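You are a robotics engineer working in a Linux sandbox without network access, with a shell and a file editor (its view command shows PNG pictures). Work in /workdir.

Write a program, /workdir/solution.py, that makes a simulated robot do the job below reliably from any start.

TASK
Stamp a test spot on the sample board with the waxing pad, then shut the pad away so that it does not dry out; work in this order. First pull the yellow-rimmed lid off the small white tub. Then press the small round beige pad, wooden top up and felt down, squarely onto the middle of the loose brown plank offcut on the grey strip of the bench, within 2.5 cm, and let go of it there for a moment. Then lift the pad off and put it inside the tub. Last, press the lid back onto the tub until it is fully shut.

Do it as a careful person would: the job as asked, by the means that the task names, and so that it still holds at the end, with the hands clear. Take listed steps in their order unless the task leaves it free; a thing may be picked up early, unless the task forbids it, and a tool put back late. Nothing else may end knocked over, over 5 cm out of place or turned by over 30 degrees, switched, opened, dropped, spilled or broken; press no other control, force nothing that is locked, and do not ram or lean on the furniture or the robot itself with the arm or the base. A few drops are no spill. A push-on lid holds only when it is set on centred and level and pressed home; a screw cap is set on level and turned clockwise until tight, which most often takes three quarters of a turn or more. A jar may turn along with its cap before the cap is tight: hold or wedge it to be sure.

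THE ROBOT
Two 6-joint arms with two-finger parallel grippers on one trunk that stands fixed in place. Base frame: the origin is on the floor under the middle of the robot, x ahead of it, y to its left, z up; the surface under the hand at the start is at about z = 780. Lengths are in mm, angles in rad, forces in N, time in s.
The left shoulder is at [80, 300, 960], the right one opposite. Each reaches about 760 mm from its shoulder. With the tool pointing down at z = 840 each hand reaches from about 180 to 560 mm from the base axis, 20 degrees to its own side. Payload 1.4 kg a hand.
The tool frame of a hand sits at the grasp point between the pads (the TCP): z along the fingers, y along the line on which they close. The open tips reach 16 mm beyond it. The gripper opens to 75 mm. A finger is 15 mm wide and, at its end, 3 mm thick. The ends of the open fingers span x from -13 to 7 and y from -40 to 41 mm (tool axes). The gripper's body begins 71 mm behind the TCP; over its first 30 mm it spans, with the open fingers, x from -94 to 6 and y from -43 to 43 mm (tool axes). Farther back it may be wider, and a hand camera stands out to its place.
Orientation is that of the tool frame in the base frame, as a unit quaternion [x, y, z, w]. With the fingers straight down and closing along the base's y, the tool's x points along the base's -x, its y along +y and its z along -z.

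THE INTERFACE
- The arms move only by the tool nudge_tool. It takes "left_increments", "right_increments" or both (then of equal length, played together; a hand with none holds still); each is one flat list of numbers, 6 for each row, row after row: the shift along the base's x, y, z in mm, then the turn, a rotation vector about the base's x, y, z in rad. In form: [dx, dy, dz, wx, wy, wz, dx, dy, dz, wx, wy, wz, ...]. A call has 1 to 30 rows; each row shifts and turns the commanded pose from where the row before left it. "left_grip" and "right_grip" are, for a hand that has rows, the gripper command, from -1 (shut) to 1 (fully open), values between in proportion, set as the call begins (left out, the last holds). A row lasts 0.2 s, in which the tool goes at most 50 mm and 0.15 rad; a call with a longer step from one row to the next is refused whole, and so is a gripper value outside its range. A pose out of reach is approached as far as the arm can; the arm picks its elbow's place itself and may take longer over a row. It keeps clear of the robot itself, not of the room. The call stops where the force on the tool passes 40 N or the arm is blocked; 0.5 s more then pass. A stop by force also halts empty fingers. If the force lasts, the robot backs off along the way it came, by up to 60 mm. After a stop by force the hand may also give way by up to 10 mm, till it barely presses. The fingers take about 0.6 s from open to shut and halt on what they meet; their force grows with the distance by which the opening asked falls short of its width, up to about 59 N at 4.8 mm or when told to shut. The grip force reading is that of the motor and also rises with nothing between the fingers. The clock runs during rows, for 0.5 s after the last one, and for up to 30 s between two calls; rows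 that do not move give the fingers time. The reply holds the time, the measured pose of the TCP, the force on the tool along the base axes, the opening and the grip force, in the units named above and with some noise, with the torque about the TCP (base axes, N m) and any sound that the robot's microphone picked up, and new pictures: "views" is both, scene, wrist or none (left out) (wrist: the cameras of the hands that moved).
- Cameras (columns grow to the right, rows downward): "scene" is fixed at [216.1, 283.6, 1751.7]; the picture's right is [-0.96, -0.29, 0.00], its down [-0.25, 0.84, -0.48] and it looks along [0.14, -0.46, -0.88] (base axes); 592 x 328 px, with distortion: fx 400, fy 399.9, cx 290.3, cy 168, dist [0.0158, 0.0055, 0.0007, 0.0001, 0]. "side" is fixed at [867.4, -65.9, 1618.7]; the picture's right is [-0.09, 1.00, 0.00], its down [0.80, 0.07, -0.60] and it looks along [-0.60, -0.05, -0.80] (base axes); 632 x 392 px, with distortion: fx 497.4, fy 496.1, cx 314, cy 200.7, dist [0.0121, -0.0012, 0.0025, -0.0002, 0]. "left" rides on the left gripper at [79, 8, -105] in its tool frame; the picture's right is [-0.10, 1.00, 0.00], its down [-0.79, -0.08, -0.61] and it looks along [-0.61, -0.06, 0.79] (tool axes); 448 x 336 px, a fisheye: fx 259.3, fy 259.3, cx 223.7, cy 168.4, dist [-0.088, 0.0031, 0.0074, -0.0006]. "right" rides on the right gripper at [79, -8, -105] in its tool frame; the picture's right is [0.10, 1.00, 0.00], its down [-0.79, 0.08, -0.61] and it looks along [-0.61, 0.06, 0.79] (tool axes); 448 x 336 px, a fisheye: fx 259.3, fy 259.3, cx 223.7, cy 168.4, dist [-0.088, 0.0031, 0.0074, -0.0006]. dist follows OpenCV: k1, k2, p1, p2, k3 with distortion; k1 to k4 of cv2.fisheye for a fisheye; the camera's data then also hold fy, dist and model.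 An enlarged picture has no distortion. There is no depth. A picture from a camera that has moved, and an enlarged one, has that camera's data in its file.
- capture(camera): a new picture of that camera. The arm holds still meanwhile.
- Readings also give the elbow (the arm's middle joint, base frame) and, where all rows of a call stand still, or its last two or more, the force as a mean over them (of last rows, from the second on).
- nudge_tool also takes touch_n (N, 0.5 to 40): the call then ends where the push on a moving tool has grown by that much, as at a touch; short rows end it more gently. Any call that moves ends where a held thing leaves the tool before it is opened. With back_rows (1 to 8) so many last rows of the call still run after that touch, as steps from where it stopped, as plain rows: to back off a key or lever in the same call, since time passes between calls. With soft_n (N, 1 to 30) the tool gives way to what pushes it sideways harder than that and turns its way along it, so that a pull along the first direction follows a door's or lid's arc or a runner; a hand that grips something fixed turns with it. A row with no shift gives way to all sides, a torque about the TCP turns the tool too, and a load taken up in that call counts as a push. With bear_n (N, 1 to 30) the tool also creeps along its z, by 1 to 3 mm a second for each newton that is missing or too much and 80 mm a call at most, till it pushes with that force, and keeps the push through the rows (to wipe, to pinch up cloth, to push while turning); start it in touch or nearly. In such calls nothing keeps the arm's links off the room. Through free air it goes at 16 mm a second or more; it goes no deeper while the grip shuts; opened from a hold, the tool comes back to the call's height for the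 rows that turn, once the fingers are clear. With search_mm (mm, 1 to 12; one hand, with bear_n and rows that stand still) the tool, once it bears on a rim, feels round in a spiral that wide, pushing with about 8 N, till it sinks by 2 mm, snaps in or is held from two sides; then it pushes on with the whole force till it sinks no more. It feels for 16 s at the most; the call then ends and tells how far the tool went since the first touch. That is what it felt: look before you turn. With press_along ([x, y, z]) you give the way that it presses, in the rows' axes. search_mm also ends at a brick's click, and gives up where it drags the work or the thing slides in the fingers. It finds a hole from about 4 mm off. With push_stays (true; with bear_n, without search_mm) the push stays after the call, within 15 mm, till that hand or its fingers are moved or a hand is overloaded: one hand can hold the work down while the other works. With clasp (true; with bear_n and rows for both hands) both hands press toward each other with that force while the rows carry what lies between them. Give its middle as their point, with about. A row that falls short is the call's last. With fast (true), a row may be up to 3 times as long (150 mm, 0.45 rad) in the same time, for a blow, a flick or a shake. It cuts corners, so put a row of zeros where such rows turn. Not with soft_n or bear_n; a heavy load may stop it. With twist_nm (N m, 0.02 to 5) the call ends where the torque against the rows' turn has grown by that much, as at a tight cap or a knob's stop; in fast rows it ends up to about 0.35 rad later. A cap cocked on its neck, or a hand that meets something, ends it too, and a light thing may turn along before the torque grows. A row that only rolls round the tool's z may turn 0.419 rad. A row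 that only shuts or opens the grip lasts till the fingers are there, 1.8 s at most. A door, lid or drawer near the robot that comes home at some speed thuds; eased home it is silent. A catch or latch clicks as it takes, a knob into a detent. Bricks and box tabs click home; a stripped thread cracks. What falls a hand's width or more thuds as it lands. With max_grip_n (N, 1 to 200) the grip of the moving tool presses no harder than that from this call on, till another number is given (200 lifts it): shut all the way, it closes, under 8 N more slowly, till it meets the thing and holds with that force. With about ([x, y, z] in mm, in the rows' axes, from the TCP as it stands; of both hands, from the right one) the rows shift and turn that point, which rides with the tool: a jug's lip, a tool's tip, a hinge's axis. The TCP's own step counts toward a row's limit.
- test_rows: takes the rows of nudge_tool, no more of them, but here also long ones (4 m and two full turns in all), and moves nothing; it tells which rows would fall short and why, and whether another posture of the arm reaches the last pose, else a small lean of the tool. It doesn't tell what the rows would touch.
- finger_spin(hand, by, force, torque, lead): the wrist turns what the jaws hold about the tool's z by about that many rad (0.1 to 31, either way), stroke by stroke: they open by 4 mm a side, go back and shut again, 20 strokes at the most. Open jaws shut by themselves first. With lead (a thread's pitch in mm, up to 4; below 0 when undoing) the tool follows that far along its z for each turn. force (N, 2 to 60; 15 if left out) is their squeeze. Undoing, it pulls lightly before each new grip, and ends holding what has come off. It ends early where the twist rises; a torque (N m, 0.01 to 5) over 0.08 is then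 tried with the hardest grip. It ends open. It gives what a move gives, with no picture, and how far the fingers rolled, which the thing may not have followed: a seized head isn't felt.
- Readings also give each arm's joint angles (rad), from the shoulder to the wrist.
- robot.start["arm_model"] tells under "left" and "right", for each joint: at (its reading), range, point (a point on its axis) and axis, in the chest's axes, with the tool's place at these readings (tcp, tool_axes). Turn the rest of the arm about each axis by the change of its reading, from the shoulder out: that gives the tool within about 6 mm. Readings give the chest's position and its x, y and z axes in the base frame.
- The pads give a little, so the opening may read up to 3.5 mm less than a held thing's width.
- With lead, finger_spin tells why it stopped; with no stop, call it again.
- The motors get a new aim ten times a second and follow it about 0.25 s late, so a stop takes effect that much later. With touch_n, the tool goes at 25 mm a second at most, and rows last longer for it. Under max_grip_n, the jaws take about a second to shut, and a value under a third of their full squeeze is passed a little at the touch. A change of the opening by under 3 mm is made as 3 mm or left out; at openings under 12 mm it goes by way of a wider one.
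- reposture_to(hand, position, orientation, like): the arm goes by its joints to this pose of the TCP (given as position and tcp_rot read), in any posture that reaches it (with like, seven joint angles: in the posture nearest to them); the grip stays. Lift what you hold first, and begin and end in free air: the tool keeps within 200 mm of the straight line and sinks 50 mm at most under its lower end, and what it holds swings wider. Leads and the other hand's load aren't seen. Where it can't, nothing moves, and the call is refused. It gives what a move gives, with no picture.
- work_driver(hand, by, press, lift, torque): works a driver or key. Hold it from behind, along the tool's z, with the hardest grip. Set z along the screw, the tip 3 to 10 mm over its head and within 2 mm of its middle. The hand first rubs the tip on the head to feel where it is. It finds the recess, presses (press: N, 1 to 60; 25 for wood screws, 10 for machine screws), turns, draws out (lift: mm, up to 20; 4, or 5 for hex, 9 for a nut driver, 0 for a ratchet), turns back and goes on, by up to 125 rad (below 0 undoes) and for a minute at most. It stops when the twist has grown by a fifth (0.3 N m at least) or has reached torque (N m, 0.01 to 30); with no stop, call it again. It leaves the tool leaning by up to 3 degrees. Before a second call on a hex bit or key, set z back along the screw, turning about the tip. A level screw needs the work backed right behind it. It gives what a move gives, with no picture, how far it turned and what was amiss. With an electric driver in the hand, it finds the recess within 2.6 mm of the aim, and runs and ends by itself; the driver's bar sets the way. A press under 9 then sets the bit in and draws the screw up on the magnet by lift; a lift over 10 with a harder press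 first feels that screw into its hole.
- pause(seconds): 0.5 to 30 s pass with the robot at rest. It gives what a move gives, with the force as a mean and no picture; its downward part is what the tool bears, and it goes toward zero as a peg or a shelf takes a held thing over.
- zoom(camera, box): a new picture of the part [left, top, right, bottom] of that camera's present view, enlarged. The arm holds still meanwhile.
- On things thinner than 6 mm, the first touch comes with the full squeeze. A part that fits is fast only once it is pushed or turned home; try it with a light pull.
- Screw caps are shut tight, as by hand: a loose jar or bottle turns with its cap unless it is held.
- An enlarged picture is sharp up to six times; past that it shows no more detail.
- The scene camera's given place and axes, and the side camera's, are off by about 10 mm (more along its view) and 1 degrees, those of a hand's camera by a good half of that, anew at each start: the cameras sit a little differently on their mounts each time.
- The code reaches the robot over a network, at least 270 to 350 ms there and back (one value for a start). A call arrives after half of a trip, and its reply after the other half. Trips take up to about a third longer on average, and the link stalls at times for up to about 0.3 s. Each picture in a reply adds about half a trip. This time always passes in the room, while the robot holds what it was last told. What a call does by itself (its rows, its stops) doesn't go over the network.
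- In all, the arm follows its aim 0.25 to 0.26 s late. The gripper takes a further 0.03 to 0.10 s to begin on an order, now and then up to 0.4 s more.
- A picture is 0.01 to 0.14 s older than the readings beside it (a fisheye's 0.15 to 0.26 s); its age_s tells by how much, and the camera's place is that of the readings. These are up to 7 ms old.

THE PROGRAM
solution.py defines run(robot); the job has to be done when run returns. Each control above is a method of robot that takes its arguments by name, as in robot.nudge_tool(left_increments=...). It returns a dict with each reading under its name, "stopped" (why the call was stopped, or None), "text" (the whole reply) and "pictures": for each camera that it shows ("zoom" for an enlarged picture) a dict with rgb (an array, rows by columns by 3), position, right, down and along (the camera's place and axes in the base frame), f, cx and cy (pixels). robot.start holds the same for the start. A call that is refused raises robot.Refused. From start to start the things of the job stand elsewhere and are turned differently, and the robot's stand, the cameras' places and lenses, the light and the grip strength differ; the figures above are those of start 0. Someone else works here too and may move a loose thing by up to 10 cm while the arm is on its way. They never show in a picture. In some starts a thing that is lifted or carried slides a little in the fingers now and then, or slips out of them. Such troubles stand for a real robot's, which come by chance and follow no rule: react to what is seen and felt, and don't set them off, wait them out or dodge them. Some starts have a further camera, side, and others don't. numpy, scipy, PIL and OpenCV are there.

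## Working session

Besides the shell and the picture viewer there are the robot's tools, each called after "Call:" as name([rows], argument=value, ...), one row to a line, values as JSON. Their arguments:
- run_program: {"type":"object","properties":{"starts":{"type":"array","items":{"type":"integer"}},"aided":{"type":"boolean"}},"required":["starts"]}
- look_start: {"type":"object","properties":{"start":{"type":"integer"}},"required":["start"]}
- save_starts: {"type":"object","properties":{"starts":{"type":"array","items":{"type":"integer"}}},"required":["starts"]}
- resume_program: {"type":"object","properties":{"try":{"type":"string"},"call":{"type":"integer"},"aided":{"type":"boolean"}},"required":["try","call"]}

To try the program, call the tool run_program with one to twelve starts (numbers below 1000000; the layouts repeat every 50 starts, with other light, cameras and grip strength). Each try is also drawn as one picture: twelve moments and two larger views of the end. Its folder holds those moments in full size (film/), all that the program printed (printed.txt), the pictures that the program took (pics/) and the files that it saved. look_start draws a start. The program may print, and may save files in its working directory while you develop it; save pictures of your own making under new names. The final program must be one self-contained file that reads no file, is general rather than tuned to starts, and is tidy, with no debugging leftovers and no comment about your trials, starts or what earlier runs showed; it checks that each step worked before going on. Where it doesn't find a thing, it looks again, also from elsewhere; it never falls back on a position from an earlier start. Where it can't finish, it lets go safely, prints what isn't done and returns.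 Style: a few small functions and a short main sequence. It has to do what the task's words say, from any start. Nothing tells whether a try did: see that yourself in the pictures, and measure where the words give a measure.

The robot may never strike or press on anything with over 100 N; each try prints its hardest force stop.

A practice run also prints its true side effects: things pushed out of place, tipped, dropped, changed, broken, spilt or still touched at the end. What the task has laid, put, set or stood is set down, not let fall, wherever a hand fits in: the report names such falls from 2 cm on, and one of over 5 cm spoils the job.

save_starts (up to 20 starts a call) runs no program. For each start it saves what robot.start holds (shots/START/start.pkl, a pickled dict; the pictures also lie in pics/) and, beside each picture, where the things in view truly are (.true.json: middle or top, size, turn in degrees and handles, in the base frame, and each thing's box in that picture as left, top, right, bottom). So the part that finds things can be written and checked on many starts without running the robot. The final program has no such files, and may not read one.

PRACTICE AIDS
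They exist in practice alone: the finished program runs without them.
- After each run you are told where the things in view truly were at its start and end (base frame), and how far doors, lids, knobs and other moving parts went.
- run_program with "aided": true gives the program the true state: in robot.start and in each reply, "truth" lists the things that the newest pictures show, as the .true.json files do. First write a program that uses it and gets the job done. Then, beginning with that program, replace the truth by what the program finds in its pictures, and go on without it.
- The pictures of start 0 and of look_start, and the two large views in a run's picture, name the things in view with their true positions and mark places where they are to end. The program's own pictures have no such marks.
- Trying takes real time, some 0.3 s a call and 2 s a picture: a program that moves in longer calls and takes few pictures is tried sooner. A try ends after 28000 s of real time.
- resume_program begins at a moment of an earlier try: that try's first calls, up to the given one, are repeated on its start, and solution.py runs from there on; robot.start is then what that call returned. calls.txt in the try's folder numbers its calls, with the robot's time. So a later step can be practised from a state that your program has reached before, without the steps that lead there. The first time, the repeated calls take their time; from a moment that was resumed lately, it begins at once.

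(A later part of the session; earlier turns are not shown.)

Call:
run_program(starts=[0,1,2,6,7,8,9,10,11,12,14,28], aided=true)

```text
start 0: the program ran to its end; ended at 59 s after 43 calls; force stops 0; side effects: none; picture: runs/025_start0/film.png
truly, at the start (base frame, mm): wood filler tub middle [458.0, -253.0, 825.0], turned 24.0 degrees; felt wax pad middle [331.0, 47.0, 796.0], turned -165.0 degrees; plank offcut middle [488.0, 38.0, 787.0], turned -172.0 degrees; lid middle [458.0, -253.0, 868.0], turned 24.0 degrees; floor wax tin middle [420.0, 480.0, 794.0], turned 90.0 degrees; rubber mallet middle [690.0, 170.0, 827.0], turned 98.0 degrees; moisture meter middle [445.0, -600.0, 791.0], turned 180.0 degrees; spray bottle middle [700.0, 470.0, 933.0], turned -100.0 degrees; spray bottle trigger middle [706.0, 506.0, 1023.0], turned to -0.0 degrees (shut 0.0, open 20.0); tape measure middle [665.0, -50.0, 831.0], turned 120.0 degrees; masking tape middle [830.0, 370.0, 810.0], turned 90.0 degrees
truly, at the end (base frame, mm): wood filler tub middle [458.0, -253.0, 825.0], turned 24.0 degrees; felt wax pad middle [331.0, 47.0, 796.0], turned -165.0 degrees; plank offcut middle [490.0, 55.0, 787.0], turned -173.0 degrees; lid middle [458.0, -253.0, 868.0], turned 24.0 degrees; tape measure middle [665.0, -50.0, 831.0], turned 120.0 degrees; moisture meter middle [445.0, -600.0, 791.0], turned 180.0 degrees; tapping block middle [770.0, -188.0, 813.0], turned 38.0 degrees; sponge middle [825.0, 50.0, 814.0]
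truly, parts that move: spray bottle trigger turns from 0 (shut) to 20 (open) degrees: -0 at the start, -0 to -0 on the way, -0 at the end
pull_lid: the tub has moved
pull_lid: it found no way there; nothing moved
pull_lid: the tub has moved
Not done: pull_lid

start 1: the program ran to its end; ended at 257 s after 177 calls; force stops 0; side effects: filler tub/cap is still touched; picture: runs/025_start1/film.png
truly, at the start (base frame, mm): wood filler tub middle [371.0, -121.0, 825.0], turned -110.0 degrees; felt wax pad middle [329.0, 160.0, 796.0], turned 5.0 degrees; plank offcut middle [481.0, 168.0, 787.0], turned 170.0 degrees; lid middle [371.0, -121.0, 868.0], turned -110.0 degrees; floor wax tin middle [420.0, 530.0, 794.0], turned 90.0 degrees; moisture meter middle [445.0, -550.0, 791.0], turned 180.0 degrees; rubber mallet middle [690.0, 220.0, 827.0], turned 98.0 degrees; spray bottle middle [700.0, 520.0, 933.0], turned -100.0 degrees; tape measure middle [665.0, 0.0, 831.0], turned 120.0 degrees; tapping block middle [770.0, -138.0, 813.0], turned 38.0 degrees; spray bottle trigger middle [706.0, 556.0, 1023.0], turned to -0.0 degrees (shut 0.0, open 20.0)
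truly, at the end (base frame, mm): wood filler tub middle [363.0, -150.0, 825.0], turned -109.0 degrees; felt wax pad middle [359.0, -147.0, 800.0], turned -10.0 degrees; plank offcut middle [481.0, 168.0, 787.0], turned 170.0 degrees; lid middle [376.0, -128.0, 903.0], turned -88.0 degrees; tape measure middle [665.0, 0.0, 831.0], turned 120.0 degrees; moisture meter middle [445.0, -550.0, 791.0], turned 180.0 degrees; tapping block middle [770.0, -138.0, 813.0], turned 38.0 degrees
truly, parts that move: spray bottle trigger turns from 0 (shut) to 20 (open) degrees: -0 at the start, -0 to -0 on the way, -0 at the end
shut_tub: the lid did not snap home
shut_tub: the lid did not come off
shut_tub: the open tub is not to be seen
Not done: shut_tub

start 2: the program ran to its end; ended at 164 s after 109 calls; force stops 0; side effects: filler tub/cap is still touched; picture: runs/025_start2/film.png
truly, at the start (base frame, mm): wood filler tub middle [573.0, -143.0, 825.0], turned -166.0 degrees; felt wax pad middle [429.0, 5.0, 796.0], turned 76.0 degrees; plank offcut middle [522.0, 198.0, 787.0], turned 109.0 degrees; floor wax tin middle [520.0, 480.0, 794.0], turned 90.0 degrees; lid middle [573.0, -143.0, 868.0], turned -166.0 degrees; moisture meter middle [545.0, -600.0, 791.0], turned 180.0 degrees; rubber mallet middle [790.0, 170.0, 827.0], turned 98.0 degrees; spray bottle middle [800.0, 470.0, 933.0], turned -100.0 degrees; tape measure middle [765.0, -50.0, 831.0], turned 120.0 degrees
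truly, at the end (base frame, mm): wood filler tub middle [574.0, -144.0, 825.0], turned -168.0 degrees; felt wax pad middle [548.0, 180.0, 811.0], turned 92.0 degrees; plank offcut middle [522.0, 199.0, 787.0], turned 109.0 degrees; lid middle [602.0, -273.0, 906.0], turned 178.0 degrees; moisture meter middle [545.0, -600.0, 791.0], turned 180.0 degrees; tape measure middle [765.0, -50.0, 831.0], turned 120.0 degrees; tapping block middle [870.0, -188.0, 813.0], turned 38.0 degrees; underlay scrap middle [984.0, -384.0, 799.0], turned 90.0 degrees
truly, parts that move: spray bottle trigger turns from 0 (shut) to 20 (open) degrees: -0 at the start, -0 to -0 on the way, -0 at the end
stamp: the pad has moved
stow_pad: the pad left the fingers
stow_pad: the open tub is not to be seen
stow_pad: the open tub is not to be seen
Not done: stow_pad

start 6: the program ran to its end; ended at 453 s after 288 calls; force stops 4, the hardest at 40 N; side effects: none; picture: runs/025_start6/film.png
truly, at the start (base frame, mm): wood filler tub middle [564.0, -32.0, 825.0], turned -90.0 degrees; felt wax pad middle [422.0, -32.0, 796.0], turned 5.0 degrees; plank offcut middle [553.0, 158.0, 787.0], turned 72.0 degrees; floor wax tin middle [520.0, 530.0, 794.0], turned 90.0 degrees; moisture meter middle [545.0, -550.0, 791.0], turned 180.0 degrees; lid middle [564.0, -32.0, 868.0], turned -90.0 degrees; rubber mallet middle [790.0, 220.0, 827.0], turned 98.0 degrees
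truly, at the end (base frame, mm): wood filler tub middle [560.0, -19.0, 825.0], turned -89.0 degrees; felt wax pad middle [562.0, -21.0, 800.0], turned 18.0 degrees; plank offcut middle [553.0, 158.0, 787.0], turned 72.0 degrees; floor wax tin middle [520.0, 530.0, 794.0], turned 90.0 degrees; moisture meter middle [545.0, -550.0, 791.0], turned 180.0 degrees
shut_tub: the lid did not snap home
shut_tub: a move was stopped
shut_tub: the lid did not snap home
Not done: shut_tub

start 7: the program ran to its end; ended at 372 s after 260 calls; force stops 0; side effects: none; picture: runs/025_start7/film.png
truly, at the start (base frame, mm): wood filler tub middle [508.0, -201.0, 825.0], turned 142.0 degrees; felt wax pad middle [387.0, 147.0, 796.0], turned 100.0 degrees; plank offcut middle [540.0, 163.0, 787.0], turned -89.0 degrees; lid middle [508.0, -201.0, 868.0], turned 142.0 degrees; floor wax tin middle [470.0, 480.0, 794.0], turned 90.0 degrees; moisture meter middle [495.0, -600.0, 791.0], turned 180.0 degrees; rubber mallet middle [740.0, 170.0, 827.0], turned 98.0 degrees; spray bottle middle [750.0, 470.0, 933.0], turned -100.0 degrees; tape measure middle [715.0, -50.0, 831.0], turned 120.0 degrees; spray bottle trigger middle [756.0, 506.0, 1023.0], turned to -0.0 degrees (shut 0.0, open 20.0); tapping block middle [820.0, -188.0, 813.0], turned 38.0 degrees
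truly, at the end (base frame, mm): wood filler tub middle [524.0, -203.0, 825.0], turned 139.0 degrees; felt wax pad middle [535.0, -215.0, 800.0], turned 72.0 degrees; plank offcut middle [543.0, 163.0, 787.0], turned -89.0 degrees; lid middle [518.0, -191.0, 872.0], turned 175.0 degrees; tape measure middle [715.0, -50.0, 831.0], turned 120.0 degrees; moisture meter middle [495.0, -600.0, 791.0], turned 180.0 degrees; tapping block middle [820.0, -188.0, 813.0], turned 38.0 degrees
truly, parts that move: spray bottle trigger turns from 0 (shut) to 20 (open) degrees: -0 at the start, -0 to -0 on the way, -0 at the end
stamp: the pad has moved
shut_tub: the lid did not snap home
shut_tub: the lid did not snap home
shut_tub: the lid left the fingers
Not done: shut_tub

start 8: the program ran to its end; ended at 374 s after 260 calls; force stops 0; side effects: none; picture: runs/025_start8/film.png
truly, at the start (base frame, mm): wood filler tub middle [463.0, -140.0, 825.0], turned -41.0 degrees; felt wax pad middle [404.0, 70.0, 796.0], turned 21.0 degrees; plank offcut middle [510.0, 216.0, 787.0], turned 93.0 degrees; lid middle [463.0, -140.0, 868.0], turned -41.0 degrees; floor wax tin middle [470.0, 480.0, 794.0], turned 90.0 degrees; moisture meter middle [495.0, -600.0, 791.0], turned 180.0 degrees; rubber mallet middle [740.0, 170.0, 827.0], turned 98.0 degrees; spray bottle middle [750.0, 470.0, 933.0], turned -100.0 degrees; tape measure middle [715.0, -50.0, 831.0], turned 120.0 degrees; spray bottle trigger middle [756.0, 506.0, 1023.0], turned to -0.0 degrees (shut 0.0, open 20.0); tapping block middle [820.0, -188.0, 813.0], turned 38.0 degrees
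truly, at the end (base frame, mm): wood filler tub middle [471.0, -126.0, 825.0], turned -55.0 degrees; felt wax pad middle [466.0, -143.0, 800.0], turned 19.0 degrees; plank offcut middle [510.0, 216.0, 787.0], turned 93.0 degrees; floor wax tin middle [470.0, 480.0, 794.0], turned 90.0 degrees; moisture meter middle [495.0, -600.0, 791.0], turned 180.0 degrees; lid middle [471.0, -126.0, 868.0], turned -20.0 degrees
truly, parts that move: spray bottle trigger turns from 0 (shut) to 20 (open) degrees: -0 at the start, -0 to -0 on the way, -0 at the end
stow_pad: the pad has moved
shut_tub: the lid did not snap home
shut_tub: the fingers missed the lid's rim
Done.

start 9: the program ran to its end; ended at 77 s after 53 calls; force stops 0; side effects: none; picture: runs/025_start9/film.png
truly, at the start (base frame, mm): wood filler tub middle [581.0, -95.0, 825.0], turned 159.0 degrees; felt wax pad middle [402.0, 87.0, 796.0], turned -76.0 degrees; plank offcut middle [509.0, 254.0, 787.0], turned -63.0 degrees; moisture meter middle [495.0, -500.0, 791.0], turned 180.0 degrees; lid middle [581.0, -95.0, 868.0], turned 159.0 degrees; floor wax tin middle [470.0, 580.0, 794.0], turned 90.0 degrees; rubber mallet middle [740.0, 270.0, 827.0], turned 98.0 degrees; tape measure middle [715.0, 50.0, 831.0], turned 120.0 degrees; spray bottle middle [750.0, 570.0, 933.0], turned -100.0 degrees
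truly, at the end (base frame, mm): wood filler tub middle [581.0, -95.0, 825.0], turned 159.0 degrees; felt wax pad middle [402.0, 87.0, 796.0], turned -76.0 degrees; plank offcut middle [509.0, 254.0, 787.0], turned -63.0 degrees; lid middle [581.0, -95.0, 868.0], turned 159.0 degrees; tape measure middle [715.0, 50.0, 831.0], turned 120.0 degrees; tapping block middle [820.0, -88.0, 813.0], turned 38.0 degrees; moisture meter middle [495.0, -500.0, 791.0], turned 180.0 degrees; sponge middle [875.0, 150.0, 814.0]; rubber mallet middle [740.0, 270.0, 827.0], turned 98.0 degrees; pull bar middle [940.0, -65.0, 810.0], turned 67.0 degrees
pull_lid: the tub has moved
pull_lid: the tub has moved
pull_lid: the tub has moved
Not done: pull_lid

start 10: the program ran to its end; ended at 126 s after 93 calls; force stops 0; side effects: filler tub/cap is still touched; picture: runs/025_start10/film.png
truly, at the start (base frame, mm): wood filler tub middle [424.0, -217.0, 825.0], turned -91.0 degrees; felt wax pad middle [341.0, 82.0, 796.0], turned 152.0 degrees; plank offcut middle [483.0, 93.0, 787.0], turned 180.0 degrees; lid middle [424.0, -217.0, 868.0], turned -91.0 degrees; floor wax tin middle [420.0, 480.0, 794.0], turned 90.0 degrees; rubber mallet middle [690.0, 170.0, 827.0], turned 98.0 degrees; spray bottle middle [700.0, 470.0, 933.0], turned -100.0 degrees; moisture meter middle [445.0, -600.0, 791.0], turned 180.0 degrees; spray bottle trigger middle [706.0, 506.0, 1023.0], turned to -0.0 degrees (shut 0.0, open 20.0); tape measure middle [665.0, -50.0, 831.0], turned 120.0 degrees; masking tape middle [830.0, 370.0, 810.0], turned 90.0 degrees
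truly, at the end (base frame, mm): wood filler tub middle [431.0, -226.0, 825.0], turned -96.0 degrees; felt wax pad middle [459.0, 99.0, 811.0], turned 152.0 degrees; plank offcut middle [483.0, 92.0, 787.0], turned -180.0 degrees; lid middle [444.0, -359.0, 902.0], turned -121.0 degrees; moisture meter middle [445.0, -600.0, 791.0], turned 180.0 degrees; tape measure middle [665.0, -50.0, 831.0], turned 120.0 degrees; rubber mallet middle [690.0, 170.0, 827.0], turned 98.0 degrees; tapping block middle [770.0, -188.0, 813.0], turned 38.0 degrees
truly, parts that move: spray bottle trigger turns from 0 (shut) to 20 (open) degrees: -0 at the start, -0 to -0 on the way, -0 at the end
stow_pad: the fingers missed the pad
stow_pad: the pad is not to be seen
stow_pad: the pad is not to be seen
Not done: stow_pad

start 11: the program ran to its end; ended at 80 s after 54 calls; force stops 0; side effects: none; picture: runs/025_start11/film.png
truly, at the start (base frame, mm): wood filler tub middle [472.0, -95.0, 825.0], turned -153.0 degrees; felt wax pad middle [413.0, 32.0, 796.0], turned -115.0 degrees; plank offcut middle [444.0, 251.0, 787.0], turned 114.0 degrees; lid middle [472.0, -95.0, 868.0], turned -153.0 degrees; floor wax tin middle [420.0, 530.0, 794.0], turned 90.0 degrees; moisture meter middle [445.0, -550.0, 791.0], turned 180.0 degrees; rubber mallet middle [690.0, 220.0, 827.0], turned 98.0 degrees; spray bottle middle [700.0, 520.0, 933.0], turned -100.0 degrees; tape measure middle [665.0, 0.0, 831.0], turned 120.0 degrees; tapping block middle [770.0, -138.0, 813.0], turned 38.0 degrees; spray bottle trigger middle [706.0, 556.0, 1023.0], turned to -0.0 degrees (shut 0.0, open 20.0)
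truly, at the end (base frame, mm): wood filler tub middle [472.0, -95.0, 825.0], turned -153.0 degrees; felt wax pad middle [413.0, 32.0, 796.0], turned -115.0 degrees; plank offcut middle [444.0, 251.0, 787.0], turned 114.0 degrees; lid middle [472.0, -95.0, 868.0], turned -153.0 degrees; tape measure middle [665.0, 0.0, 831.0], turned 120.0 degrees; tapping block middle [770.0, -138.0, 813.0], turned 38.0 degrees; rubber mallet middle [690.0, 220.0, 827.0], turned 98.0 degrees; moisture meter middle [445.0, -550.0, 791.0], turned 180.0 degrees; sponge middle [825.0, 100.0, 814.0]
truly, parts that move: spray bottle trigger turns from 0 (shut) to 20 (open) degrees: -0 at the start, -0 to -0 on the way, -0 at the end
pull_lid: the tub has moved
pull_lid: the tub has moved
pull_lid: the tub has moved
Not done: pull_lid

start 12: the program ran to its end; ended at 191 s after 126 calls; force stops 0; side effects: none; picture: runs/025_start12/film.png
truly, at the start (base frame, mm): wood filler tub middle [438.0, -183.0, 825.0], turned -1.0 degrees; felt wax pad middle [397.0, 61.0, 796.0], turned 147.0 degrees; plank offcut middle [553.0, 135.0, 787.0], turned -172.0 degrees; lid middle [438.0, -183.0, 868.0], turned -1.0 degrees; floor wax tin middle [470.0, 480.0, 794.0], turned 90.0 degrees; moisture meter middle [495.0, -600.0, 791.0], turned 180.0 degrees; rubber mallet middle [740.0, 170.0, 827.0], turned 98.0 degrees; spray bottle middle [750.0, 470.0, 933.0], turned -100.0 degrees; tape measure middle [715.0, -50.0, 831.0], turned 120.0 degrees; spray bottle trigger middle [756.0, 506.0, 1023.0], turned to -0.0 degrees (shut 0.0, open 20.0); tapping block middle [820.0, -188.0, 813.0], turned 38.0 degrees
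truly, at the end (base frame, mm): wood filler tub middle [443.0, -184.0, 825.0], turned -12.0 degrees; felt wax pad middle [455.0, -197.0, 800.0], turned 128.0 degrees; plank offcut middle [553.0, 135.0, 787.0], turned -172.0 degrees; floor wax tin middle [470.0, 480.0, 794.0], turned 90.0 degrees; moisture meter middle [495.0, -600.0, 791.0], turned 180.0 degrees; lid middle [443.0, -184.0, 868.0], turned 18.0 degrees
truly, parts that move: spray bottle trigger turns from 0 (shut) to 20 (open) degrees: -0 at the start, -0 to -0 on the way, -0 at the end
Done.

start 14: the program ran to its end; ended at 83 s after 55 calls; force stops 0; side effects: none; picture: runs/025_start14/film.png
truly, at the start (base frame, mm): wood filler tub middle [542.0, -232.0, 825.0], turned 48.0 degrees; felt wax pad middle [433.0, -26.0, 796.0], turned -116.0 degrees; plank offcut middle [538.0, 165.0, 787.0], turned -94.0 degrees; lid middle [542.0, -232.0, 868.0], turned 48.0 degrees; floor wax tin middle [470.0, 530.0, 794.0], turned 90.0 degrees; moisture meter middle [495.0, -550.0, 791.0], turned 180.0 degrees; rubber mallet middle [740.0, 220.0, 827.0], turned 98.0 degrees; spray bottle middle [750.0, 520.0, 933.0], turned -100.0 degrees; tape measure middle [715.0, 0.0, 831.0], turned 120.0 degrees
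truly, at the end (base frame, mm): wood filler tub middle [542.0, -232.0, 825.0], turned 48.0 degrees; felt wax pad middle [433.0, -26.0, 796.0], turned -116.0 degrees; plank offcut middle [538.0, 165.0, 787.0], turned -94.0 degrees; lid middle [542.0, -232.0, 868.0], turned 48.0 degrees; tape measure middle [715.0, 0.0, 831.0], turned 120.0 degrees; moisture meter middle [495.0, -550.0, 791.0], turned 180.0 degrees; tapping block middle [820.0, -138.0, 813.0], turned 38.0 degrees; sponge middle [875.0, 100.0, 814.0]; pull bar middle [940.0, -115.0, 810.0], turned 67.0 degrees
truly, parts that move: spray bottle trigger turns from 0 (shut) to 20 (open) degrees: -0 at the start, -0 to -0 on the way, -0 at the end
pull_lid: the tub has moved
pull_lid: the tub has moved
pull_lid: the tub has moved
Not done: pull_lid

start 28: the program ran to its end; ended at 345 s after 236 calls; force stops 0; side effects: none; picture: runs/025_start28/film.png
truly, at the start (base frame, mm): wood filler tub middle [654.0, -159.0, 825.0], turned -134.0 degrees; felt wax pad middle [514.0, -30.0, 796.0], turned 67.0 degrees; plank offcut middle [587.0, 199.0, 787.0], turned 89.0 degrees; floor wax tin middle [520.0, 530.0, 794.0], turned 90.0 degrees; lid middle [654.0, -159.0, 868.0], turned -134.0 degrees; moisture meter middle [545.0, -550.0, 791.0], turned 180.0 degrees; rubber mallet middle [790.0, 220.0, 827.0], turned 98.0 degrees
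truly, at the end (base frame, mm): wood filler tub middle [657.0, -163.0, 825.0], turned -141.0 degrees; felt wax pad middle [673.0, -168.0, 800.0], turned 48.0 degrees; plank offcut middle [587.0, 200.0, 787.0], turned 89.0 degrees; floor wax tin middle [520.0, 530.0, 794.0], turned 90.0 degrees; moisture meter middle [545.0, -550.0, 791.0], turned 180.0 degrees
pull_lid: the tub has moved
stamp: the left hand does not see the pad where it was
shut_tub: the lid did not snap home
Done.
```

```bash
cd /workdir && cat dev/prog.py
```

```text
"""Open the tub, stamp the plank with the waxing pad, put the pad in the tub and shut it.

Both hands pinch the lid's rim to pull it off. The right hand then keeps the lid while the left one
handles the pad. The scene camera finds things; a hand's own camera guides each grip.
Lengths are in mm and angles in degrees.
"""
import cv2
import numpy as np
from scipy.spatial.transform import Rotation as Rot

A = np.array
norm = np.linalg.norm
UP = A([0, 0, 1.])
LEFT, RIGHT = "left", "right"
SIDE = {LEFT: 1, RIGHT: -1}
OPEN = 75
BENCH = 780
HIGH = BENCH + 230
LID, TUB, PAD, PLANK = "lid", "open tub", "pad", "plank"
SIZE = {LID: (59, 10), TUB: (46, 40), PAD: (28, 32)}  # radius, height
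PLANK_SIZE = (155, 215, 15)
LEVEL = {LID: BENCH + 88, TUB: BENCH + 69, PAD: BENCH + 16, PLANK: BENCH + 15}
TINT = {LID: (.19, 1.25), TUB: (.14, .33), PAD: (.16, .31), PLANK: (.38, .37)}  # log R/G and G/B against grey
SPREAD = {LID: (.17, .65), TUB: (.08, .12), PAD: (.08, .13), PLANK: (.12, .16)}
SURE = {LID: .2, TUB: .5, PAD: .55, PLANK: .55}
CELL = 2.5
XS, YS = np.arange(200, 850, CELL), np.arange(-500, 600, CELL)


class Trouble(Exception):
    """A step did not go as it should."""


def check(fine, complaint):
    if not fine:
        raise Trouble(complaint)


# ---------------------------------------------------------------- arm geometry

def heading(azimuth):
    return A([np.cos(np.radians(azimuth)), np.sin(np.radians(azimuth)), 0])


def tool(azimuth, pitch, roll=0):
    """Orientation of a hand whose fingers point down at pitch 0 and level, along the azimuth, at pitch 90."""
    return Rot.from_euler("ZYZ", [azimuth, 180 - pitch, roll], degrees=True)


def from_shoulder(hand, point):
    return point - A([60, 300 * SIDE[hand], 960])


def bearing(hand, point):
    x, y, _ = from_shoulder(hand, point)
    return np.degrees(np.arctan2(y, x))


def joints(hand, point, turn):
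    """The six joint angles (rad) for a pose, elbow up; a pose out of reach gives a straight elbow."""
    x, y, z = turn.as_matrix().T
    wrist = from_shoulder(hand, point - 166.5 * z - 43.9 * x)
    swing = np.arctan2(wrist[1], wrist[0])
    ahead = heading(np.degrees(swing))
    dip = (np.arctan2(z @ ahead, z[2]) + np.pi / 4) % (2 * np.pi) - np.pi / 4
    out, up = wrist @ ahead - 20 - 73.9 * np.sin(dip), wrist[2] - 73.9 * np.cos(dip)
    upper, lower = 264, 252.2
    bend = np.arccos(min(1, (out ** 2 + up ** 2 - upper ** 2 - lower ** 2) / (2 * upper * lower)))
    lift = np.arctan2(out, up) - np.arctan2(lower * np.sin(bend), upper + lower * np.cos(bend))
    across = ahead * np.cos(dip) - UP * np.sin(dip)
    yaw, roll = np.arcsin(z @ np.cross(UP, ahead)), np.arctan2(across @ y, across @ x)
    side = SIDE[hand]
    return A([-side * swing, lift, bend + .24, dip - lift - bend - .24, np.pi / 2 + side * yaw, side * roll])


def slack(hand, point, turn, elbow=.64):
    """How far (rad) the tightest joint is from the end of its comfortable range."""
    q = joints(hand, point, turn)
    return min((q - [-2.48, -1.44, elbow, -1.33, .155, -1.96]).min(), ([2.92, 1.96, 2.85, 1.33, 2.98, 1.96] - q).min())


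def push(hand, point, turn, force):
    """The change of command that makes the soft joints press with this force and no torque."""
    steps = [joints(hand, point + 1000 * d[:3], Rot.from_rotvec(d[3:]) * turn) for d in np.eye(6) * 1e-4]
    jacobian = np.linalg.inv((A(steps) - joints(hand, point, turn)).T / 1e-4)
    return jacobian / [80, 80, 80, 10, 10, 10] @ jacobian[:3].T @ force * [1000, 1000, 1000, 1, 1, 1]


def facing(hand, point, pitch):
    """The pose at a point with the fingers pointing away from the shoulder."""
    return point, tool(bearing(hand, point), pitch)


def steepest(hand, points, least=0, most=50, elbow=1.):
    """The smallest pitch at which a hand reaches all the points with a bent elbow, or else the best one."""
    pitches = range(least, most + 1, 2)
    return max(pitches, key=lambda pitch: (min(0, *(slack(hand, *facing(hand, p, pitch), elbow) for p in points)), -pitch))


def rim_turn(hand, lid, limit, wish, most=90):
    """A nearly level orientation for pinching the lid's rim: heading close to wish, gripper short of x = limit."""
    side, options = SIDE[hand], []
    for pitch in range(most, 70, -2):
        for azimuth in bearing(hand, lid) - side * np.arange(0, 90, 2):
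            turn, way = tool(azimuth, pitch, -90 * side), heading(azimuth)
            if lid[0] - 139 * way[0] + 94 * abs(way[1]) < limit and \
                    all(slack(hand, lid - way * back + UP * rise, turn) > 0 for back, rise in ((68, 0), (100, 0), (45, 30))):
                options.append((abs(azimuth - wish), azimuth, turn))
        if options:
            return min(options, key=lambda option: option[0])[1:]
    raise Trouble(f"the {hand} hand cannot reach the lid's rim")


def between(start, end):
    """The shift and rotation vector that lead from one pose to another."""
    return np.r_[end[0] - start[0], (end[1] * start[1].inv()).as_rotvec()]


def moved(pose, step):
    return pose[0] + step[:3], Rot.from_rotvec(step[3:]) * pose[1]


# ---------------------------------------------------------------- seeing

def project(pic, points):
    """Pixels at which base-frame points appear in a picture."""
    ray = (points - pic["position"]) @ A([pic["right"], pic["down"], pic["along"]]).T
    aside, k = np.hypot(ray[..., 0], ray[..., 1]) + 1e-9, pic["dist"]
    angle = np.arctan2(aside, ray[..., 2])
    if pic["model"] == "fisheye":
        radius = np.minimum(angle, 1.5)
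        radius = radius * np.polyval([*k[::-1], 1], radius ** 2)
    else:
        radius = np.tan(np.minimum(angle, 1.2))
        radius = radius * np.polyval([k[1], k[0], 1], radius ** 2)
    return ray[..., :2] * (radius / aside)[..., None] * [pic["f"], pic["fy"]] + [pic["cx"], pic["cy"]]


def sample(image, pixels):
    pixels = pixels.astype("f4")
    return cv2.remap(image, pixels[..., 0], pixels[..., 1], cv2.INTER_LINEAR)


def plane(xs, ys, z):
    return np.stack(np.meshgrid(xs, ys, z, indexing="ij"), -1)[:, :, 0]


def likeness(pic, thing):
    """How well each pixel's tint matches a thing's, from 0 to 1, with the bench taken as grey."""
    light = np.log(cv2.GaussianBlur(pic["rgb"].astype("f4"), (0, 0), .6) + 4)
    tint = light[..., :2] - light[..., 1:]
    bench = sample(np.dstack([tint, light[..., 1]]), project(pic, plane(np.arange(380, 600, 5), np.arange(-400, 500, 5), BENCH)))
    grey = bench[(np.abs(bench[..., :2] - [.06, .08]) < .16).all(-1) & (bench[..., 2] > 4.2), :2]
    grey = np.median(grey, 0) if len(grey) > 50 else A([.06, .08])
    miss = (((tint - grey - TINT[thing]) / SPREAD[thing]) ** 2).sum(-1)
    return (1 / (1 + miss ** 2) * (light[..., 0] > 3.6)).astype("f4")


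def top_view(pic, thing, z):
    return sample(likeness(pic, thing), project(pic, plane(XS, YS, z)))


def stencils(thing):
    """Filters that answer 1 where a thing's outline is lined with its tint inside and not outside."""
    x, y = np.mgrid[-64:65, -64:65] * CELL
    if thing == PLANK:
        ways = [heading(azimuth) for azimuth in range(0, 180, 4)]
        depths = [np.minimum(PLANK_SIZE[0] / 2 - abs(x * c + y * s), PLANK_SIZE[1] / 2 - abs(y * c - x * s)) for c, s, _ in ways]
    else:
        depths = [SIZE[thing][0] + .5 - np.hypot(x, y)]
    for depth in depths:
        inside, outside = (depth > 0) & (depth < (8 if thing == LID else 20)), (depth < 0) & (depth > -14)
        yield (inside / inside.sum() - outside / outside.sum()).astype("f4")


def locate(pic, thing, z, allowed=True):
    """A thing's middle at height z and how well it fits there, among the allowed cells of the top view."""
    view = top_view(pic, thing, z)
    fit = np.max([cv2.filter2D(view, -1, stencil) for stencil in stencils(thing)], 0) * allowed
    i, j = np.unravel_index(fit.argmax(), fit.shape)
    weight = np.maximum(fit - .85 * fit[i, j], 0) * (np.hypot(XS[:, None] - XS[i], YS - YS[j]) < 12) + 1e-12
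    return A([weight.sum(1) @ XS, weight.sum(0) @ YS, z * weight.sum()]) / weight.sum(), fit[i, j]


def strip_edge(pic):
    """The x at which the brown floorboards begin beyond the grey strip."""
    brown = (top_view(pic, PLANK, LEVEL[PLANK]) > .3).mean(1)
    return XS[np.convolve(brown, np.repeat([1, -1], 16), "same").argmax()] - 8


def fit_disc(pic, thing, guess):
    """The place near a guess where the lid's or the pad's outline best parts its tint from the rest, and how well."""
    radius, height = SIZE[thing]
    ring = A([heading(azimuth) for azimuth in range(0, 360, 6)])
    wall = np.vstack([ring * radius + UP * z for z in np.linspace(-height / 2, height / 2, 5)])
    if thing == LID:  # its top glares, so only the near half of its skirt counts
        wall = wall[wall[:, :2] @ (pic["position"] - guess)[:2] > 0]
    ways, like = ring[:, :2], np.clip(2 * likeness(pic, thing), 0, 1)

    def pixels(fits, points):
        return project(pic, guess + fits[:, None, :3] + points + np.cross(fits[:, None, 3:] * [1, 1, 0], points))

    fits, chance = np.zeros((1, 6)), np.random.default_rng(0)
    for spread in .65 ** np.arange(10):
        reach = pixels(fits[-1:], wall)[0] @ ways.T
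        depth = reach.max(0) - reach
        edge = depth.min(1) < .4
        fits = np.repeat(fits, 1500 // len(fits), 0) + spread * chance.normal(size=(1500, 6)) * [20, 20, 12, .04, .04, 0]
        outline, out = pixels(fits, wall[edge]), ways[depth.argmin(1)[edge]]
        steps = [sample(like, outline - k * out) - sample(like, outline + k * out) for k in (1.5, 4)]
        contrast = np.average(np.mean(steps, 0), 1, 1 / (out @ out.T > .85).sum(1))
        fits = fits[(contrast - norm(fits / [200, 200, 120, .55, .55, 1], axis=1) ** 2).argsort()[-15:]]
    return guess + fits[:, :3].mean(0), contrast.max()


def mount_error(pic, point, turn):
    """How far a hand camera sits from its given place, in tool axes, judged by the open fingertips."""
    along = np.linspace(.1, 1, 6)[:, None]
    edges = np.vstack([[5, 37.5, 16] + along * [-13, 0, -6], [7, 40, 16] + along * [0, 3.8, -26], [[7, 38.7, 16]] * 6])
    out = np.repeat([[0, -1.2, 0], [0, 1.2, 0], [0, 0, 2.5]], 6, 0)
    edges, out = (np.vstack([one, one * [1, -1, 1]]) for one in (edges, out))
    light = np.log(cv2.GaussianBlur(pic["rgb"].astype("f4").mean(2), (0, 0), .8) + 4)
    best = np.zeros(3)
    for step in (1.5, .4):
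        shifts = best + step * np.mgrid[-9:10, -9:10, -9:10].reshape(3, -1).T
        bright, dark = (sample(light, project(pic, point + (edges + k * out - shifts[:, None]) @ turn.as_matrix().T)) for k in (1, -1))
        best = shifts[np.clip(bright - dark, -.5, .5).mean(1).argmax()]
    return best


# ---------------------------------------------------------------- the robot

class Rig:
    """The robot, its newest readings and commands, and what is known of the bench."""

    def __init__(self, robot):
        self.robot, self.now = robot, dict(robot.start)
        self.told = {hand: self.pose(hand) for hand in SIDE}
        self.mount = {hand: mount_error(self.now["pictures"][hand], *self.pose(hand)) for hand in SIDE}
        self.edge = strip_edge(self.now["pictures"]["scene"])
        self.sealed = True
        self.tub = self.seat = None

    def pose(self, hand):
        return A(self.now[hand + "_position"], float), Rot.from_quat(self.now[hand + "_tcp_rot"])

    def opening(self, hand):
        return self.now[hand + "_opening"]

    def call(self, name, **args):
        reply = getattr(self.robot, name)(**args)
        self.now.update(reply)
        heard = " ".join(line for line in reply["text"].splitlines() if line.startswith("heard"))
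        self.sealed = "snap" in heard or self.sealed and "pop" not in heard
        return reply

    def shift(self, steps, stride=25, width=None, rest=0):
        """Change each hand's command by its step (a shift, or a shift and a turn); gives the reason for a stop."""
        steps = {hand: np.r_[step, 0, 0, 0][:6] for hand, step in steps.items()}
        count = max(int(max(norm(step[:3]) / stride, norm(step[3:]) / .09)) + 1 for step in steps.values())
        shares = np.r_[-np.diff(np.cos(np.linspace(0, np.pi, min(count, 30 - rest) + 1))) / 2, [0] * rest]
        args = {hand + "_increments": np.outer(shares, step).ravel().tolist() for hand, step in steps.items()}
        if width is not None:
            args.update({hand + "_grip": 2 * width / OPEN - 1 for hand in steps})
        stopped = self.call("nudge_tool", **args)["stopped"]
        self.told.update({hand: self.pose(hand) if stopped else moved(self.told[hand], step) for hand, step in steps.items()})
        return stopped

    def go(self, goals, stride=25, tries=1):
        """Move hands to poses; the commands keep a limited lead to make up for sag and friction."""
        for _ in range(tries):
            leads = {hand: between(self.pose(hand), self.told[hand]) for hand in goals}
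            aims = {hand: moved(goals[hand], lead * min(1, 22 / (norm(lead[:3]) + 1e-9))) for hand, lead in leads.items()}
            check(not self.shift({hand: between(self.told[hand], aims[hand]) for hand in goals}, stride, rest=2), "a move was stopped")
            if all(norm(self.pose(hand)[0] - goals[hand][0]) < 2.5 for hand in goals):
                break

    def travel(self, hand, point, turn):
        """Take a hand through free air by its joints."""
        like = np.insert(joints(hand, point, turn), 2, 0)
        stopped = self.call("reposture_to", hand=hand, position=point.tolist(), orientation=turn.as_quat().tolist(),
                            like=like.tolist())["stopped"]
        self.told[hand] = self.pose(hand) if stopped else (point, turn)
        check(not stopped, "a move was stopped")

    def grip(self, width, *hands):
        self.shift({hand: np.zeros(3) for hand in hands}, width=width, rest=1)

    def rise(self, hand):
        short = HIGH - self.pose(hand)[0][2]
        if short > 20:
            self.shift({hand: UP * short}, stride=30)

    def hover(self, hand, point):
        """Go high over a point, well clear of everything on the strip."""
        point = A([*point[:2], HIGH], float)
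        self.rise(hand)
        self.travel(hand, *facing(hand, point, steepest(hand, [point], 20, 80)))

    def park(self, hand):
        self.hover(hand, (300, 500 * SIDE[hand]))

    def picture(self, camera):
        pic = self.call("capture", camera=camera)["pictures"][camera]
        if camera in SIDE:
            pic["position"] = pic["position"] + self.pose(camera)[1].apply(self.mount[camera])
        return pic

    def sight(self, hand, thing, guess):
        """Where a hand's own camera sees a thing, in terms of that hand's readings."""
        middle, fit = fit_disc(self.picture(hand), thing, guess)
        check(fit > .35, f"the {hand} hand does not see the {thing} where it was")
        return middle

    def spot(self, thing, z=None):
        """Where the scene camera sees a thing on the strip, or None."""
        allowed = (XS[:, None] < self.edge + 20) & (YS > -400)
        if thing == PAD and self.tub is not None:
            allowed &= np.hypot(XS[:, None] - self.tub[0], YS - self.tub[1] + 20) > 60
        middle, fit = locate(self.picture("scene"), thing, z or LEVEL[thing], allowed)
        return middle if fit > SURE[thing] else None

    def find(self, thing, z=None):
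        middle = self.spot(thing, z)
        check(middle is not None, f"the {thing} is not to be seen")
        return middle


# ---------------------------------------------------------------- the lid

def holds_lid(rig):
    return 3 < rig.opening(RIGHT) < 14


def pinch_rim(rig):
    """Pinch the lid's rim from both sides with level fingers; gives each hand's heading."""
    for hand in SIDE:
        rig.park(hand)
    rig.grip(45, LEFT, RIGHT)
    lid = rig.tub = rig.find(LID)
    right, right_turn = rim_turn(RIGHT, lid, rig.edge - 50, 90)
    left, left_turn = rim_turn(LEFT, lid, rig.edge, right - 140)
    ways, turns = {LEFT: heading(left), RIGHT: heading(right)}, {LEFT: left_turn, RIGHT: right_turn}
    seen = {LEFT: lid, RIGHT: lid}

    def poses(back, rise=2):
        return {hand: (seen[hand] - ways[hand] * back + UP * rise, turns[hand]) for hand in SIDE}

    for hand, pose in poses(110, 80).items():
        rig.travel(hand, *pose)
    for back in (102, 88, 77):
        for hand in SIDE:
            last, seen[hand] = seen[hand], rig.sight(hand, LID, seen[hand])
            check(norm(seen[hand] - last) < (50 if back == 102 else 18), "the tub has moved")
        rig.go(poses(back), stride=25 if back == 102 else 6, tries=2)
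    rig.shift({hand: ways[hand] * 6 for hand in SIDE}, stride=3)
    rig.grip(18, LEFT, RIGHT)
    rig.shift({hand: ways[hand] * -3 for hand in SIDE})
    rig.grip(0, LEFT, RIGHT)
    check(all(3 < rig.opening(hand) < 14 for hand in SIDE), "the fingers missed the lid's rim")
    rig.shift({hand: ways[hand] * -3 for hand in SIDE})
    return ways


def pull_lid(rig):
    """Pull the lid off with both hands and hold it beside the tub in the right one."""
    ways = pinch_rim(rig)
    rig.seat = rig.pose(RIGHT)
    for _ in range(25):
        risen = rig.pose(RIGHT)[0][2] - rig.seat[0][2]
        if risen > 32:
            break
        check(not rig.shift({hand: UP * (4 if rig.sealed else 10) for hand in SIDE}, stride=4), "the lid left the fingers")
    check(not rig.sealed, "the lid did not come off")
    point = rig.pose(RIGHT)[0] - rig.pose(LEFT)[0] + 16 * ways[RIGHT]
    rig.grip(24, RIGHT)
    rig.go({RIGHT: (rig.pose(LEFT)[0] + point, rig.seat[1])}, stride=6, tries=3)
    rig.grip(0, RIGHT)
    check(holds_lid(rig), "the right hand did not get the lid")
    rig.grip(OPEN, LEFT)
    rig.shift({LEFT: ways[LEFT] * -35})
    rig.park(LEFT)
    aside = rig.tub + 155 * heading(bearing(RIGHT, rig.tub) - 102)
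    aside[0] = min(aside[0], rig.edge - 115)
    aside[1] = rig.tub[1] - np.sqrt(155 ** 2 - (aside[0] - rig.tub[0]) ** 2)
    azimuth, turn = rim_turn(RIGHT, aside, rig.edge - 50, 90)
    rig.go({RIGHT: (np.r_[(aside - 45 * heading(azimuth))[:2], rig.seat[0][2] + 42], turn)}, stride=15, tries=2)
    rig.tub = rig.find(TUB)
    check(holds_lid(rig), "the lid left the fingers")


def lay_lid(rig):
    """Lay the lid a little beyond the tub's middle and draw the fingers out, so that it slides into its seat."""
    rig.tub = tub = rig.find(TUB)
    azimuth, turn = rim_turn(RIGHT, tub, rig.edge - 50, 90, 80)
    way = heading(azimuth)
    droop = 40 * (.07 - turn.apply(UP)[2])
    point = rig.pose(RIGHT)[0]
    lid = rig.find(LID, LEVEL[LID] + point[2] - rig.seat[0][2] - droop)
    point = point + tub - lid + 45 * (rig.pose(RIGHT)[1].apply(UP) - turn.apply(UP))
    for rise in (36, 22, 15, 15):
        point[2] = rig.seat[0][2] + rise + droop
        rig.go({RIGHT: (point, turn)}, stride=12, tries=2)
        point = rig.pose(RIGHT)[0]
        miss = (tub + 8 * way - rig.find(LID, LEVEL[LID] + point[2] - rig.seat[0][2] - droop)) * [1, 1, 0]
        if rise == 15 and norm(miss) < 3:
            break
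        point = point + miss
    check(norm(miss) < 8 and holds_lid(rig), "the lid is not over the tub")
    rig.shift({RIGHT: -7 * UP}, stride=4)
    rig.shift({RIGHT: -12 * way}, stride=3)
    rig.grip(24, RIGHT)
    rig.shift({RIGHT: -55 * way}, stride=4)
    rig.shift({RIGHT: -20 * way + 60 * UP})


def press_lid(rig):
    """Press the middle of the lid with the fingertips, harder and harder, until it snaps home."""
    rig.park(RIGHT)
    rig.grip(60, RIGHT)
    lid = rig.find(LID)
    miss = (rig.tub - lid) * [1, 1, 0]
    _, turn = facing(RIGHT, lid, steepest(RIGHT, [lid, lid + 70 * UP]))
    tips, view = 5 * UP - turn.apply([7, 0, 16]), lid + 25 * UP - 50 * turn.apply(UP)
    rig.hover(RIGHT, view)
    rig.go({RIGHT: (view, turn)})
    lid = rig.sight(RIGHT, LID, lid)
    rig.go({RIGHT: (lid + tips + 15 * UP, turn)}, stride=12, tries=3)
    above, step = moved(rig.told[RIGHT], np.r_[45 * UP, 0, 0, 0]), push(RIGHT, lid + tips, turn, -3 * UP)
    rig.go({RIGHT: (lid + tips, turn)}, stride=4)
    for _ in range(12):
        if rig.shift({RIGHT: step}, stride=6, rest=1) or rig.sealed:
            break
    rig.shift({RIGHT: between(rig.told[RIGHT], above)}, stride=15)
    rig.park(RIGHT)
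    check(rig.sealed, "the lid did not snap home")


# ---------------------------------------------------------------- the pad

def holds_pad(rig):
    return 48 < rig.opening(LEFT) < 61


def sag(point):
    """By how much the left hand's readings lie beyond its true place."""
    return 13 * heading(bearing(LEFT, point))


def pick_pad(rig, pad, least, rise):
    """Grip the pad across its side; gives the pitch and the offset from the scene camera's places to the hand's."""
    pitch = steepest(LEFT, [pad + sag(pad), pad + sag(pad) + 60 * UP], least)
    seen, turn = facing(LEFT, pad + sag(pad), pitch)
    axis = turn.apply(UP)
    rig.grip(OPEN, LEFT)
    rig.hover(LEFT, seen - 90 * axis)
    for back in (90, 55, 22):
        rig.go({LEFT: (seen + rise * UP - back * axis, turn)})
        last, seen = seen, rig.sight(LEFT, PAD, seen)
        check(norm(seen - last) < (55 if back == 90 else 18), "the pad has moved")
    rig.go({LEFT: (seen + rise * UP, turn)}, stride=8, tries=3)
    rig.grip(0, LEFT)
    check(holds_pad(rig), "the fingers missed the pad")
    return pitch, rig.pose(LEFT)[0] - pad - sag(pad)


def stamp(rig):
    """Press the pad onto the middle of the plank and let go of it there."""
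    rig.park(LEFT)
    plank, pad = rig.find(PLANK), rig.find(PAD)
    plank = plank + sag(plank) + 16 * UP
    pitch, offset = pick_pad(rig, pad, steepest(LEFT, [plank, plank + 60 * UP], 14), 7)
    rig.shift({LEFT: 50 * UP})
    point, turn = facing(LEFT, plank + offset, pitch)
    rig.go({LEFT: (point + 30 * UP, turn)}, stride=22)
    rig.go({LEFT: (point + 10 * UP, turn)}, stride=10, tries=2)
    check(holds_pad(rig), "the pad left the fingers")
    rig.go({LEFT: (point - 5 * UP, turn)}, stride=5, tries=2)
    step = push(LEFT, point, turn, -6 * UP)
    rig.shift({LEFT: step}, stride=6, rest=3)
    rig.shift({LEFT: -.8 * step}, stride=8)
    rig.grip(OPEN, LEFT)
    rig.shift({LEFT: -45 * turn.apply(UP) + 30 * UP}, stride=15)
    rig.park(LEFT)
    miss = rig.find(PAD, LEVEL[PAD] + PLANK_SIZE[2]) - rig.find(PLANK)
    check(norm(miss[:2]) < 18, "the pad is off the plank's middle")


def stow_pad(rig):
    """Lower the pad into the tub as far as the fingers go, and let go."""
    rig.tub = tub = rig.find(TUB)
    pad = rig.find(PAD, LEVEL[PAD] + PLANK_SIZE[2])
    way = heading(bearing(LEFT, tub))
    tub = tub + sag(tub) + way * np.interp(from_shoulder(LEFT, tub) @ way, [600, 750], [5, -15]) + 12 * UP
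    _, offset = pick_pad(rig, pad, steepest(LEFT, [tub, tub + 50 * UP], 22, 50, .7), 9)
    rig.shift({LEFT: 110 * UP})
    pitch = steepest(LEFT, [tub + offset, tub + offset + 50 * UP], 22, 80, .7)
    point, turn = facing(LEFT, tub + offset, pitch)
    rig.go({LEFT: (point + 60 * UP - 25 * way, turn)}, stride=22)
    rig.go({LEFT: (point + 38 * UP, turn)}, stride=8, tries=2)
    check(holds_pad(rig), "the pad left the fingers")
    rig.go({LEFT: (point + 8 * UP, turn)}, stride=6)
    rig.shift({LEFT: UP * (.55 * pitch - 65)}, stride=5, rest=1)
    rig.grip(65, LEFT)
    rig.shift({LEFT: 80 * UP - 25 * way}, stride=12)
    rig.park(LEFT)
    rig.tub = rig.find(TUB)
    check(rig.spot(PAD) is None, "the pad is not in the tub")


# ---------------------------------------------------------------- the job

def shut_tub(rig):
    if not holds_lid(rig):
        pull_lid(rig)
    lay_lid(rig)
    press_lid(rig)


def recover(rig):
    """Draw the empty hands back into free air."""
    for hand in SIDE:
        if hand == RIGHT and holds_lid(rig) and not rig.sealed:
            continue
        rig.grip(OPEN, hand)
        rig.shift({hand: -35 * rig.pose(hand)[1].apply(UP)}, stride=15)
        rig.rise(hand)


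def run(robot):
    rig = Rig(robot)
    for step in (pull_lid, stamp, stow_pad, shut_tub):
        for _ in range(3):
            try:
                step(rig)
                break
            except (Trouble, robot.Refused) as trouble:
                print(f"{step.__name__}: {trouble}")
                recover(rig)
        else:
            print("Not done:", step.__name__)
            return
    print("Done.")
```

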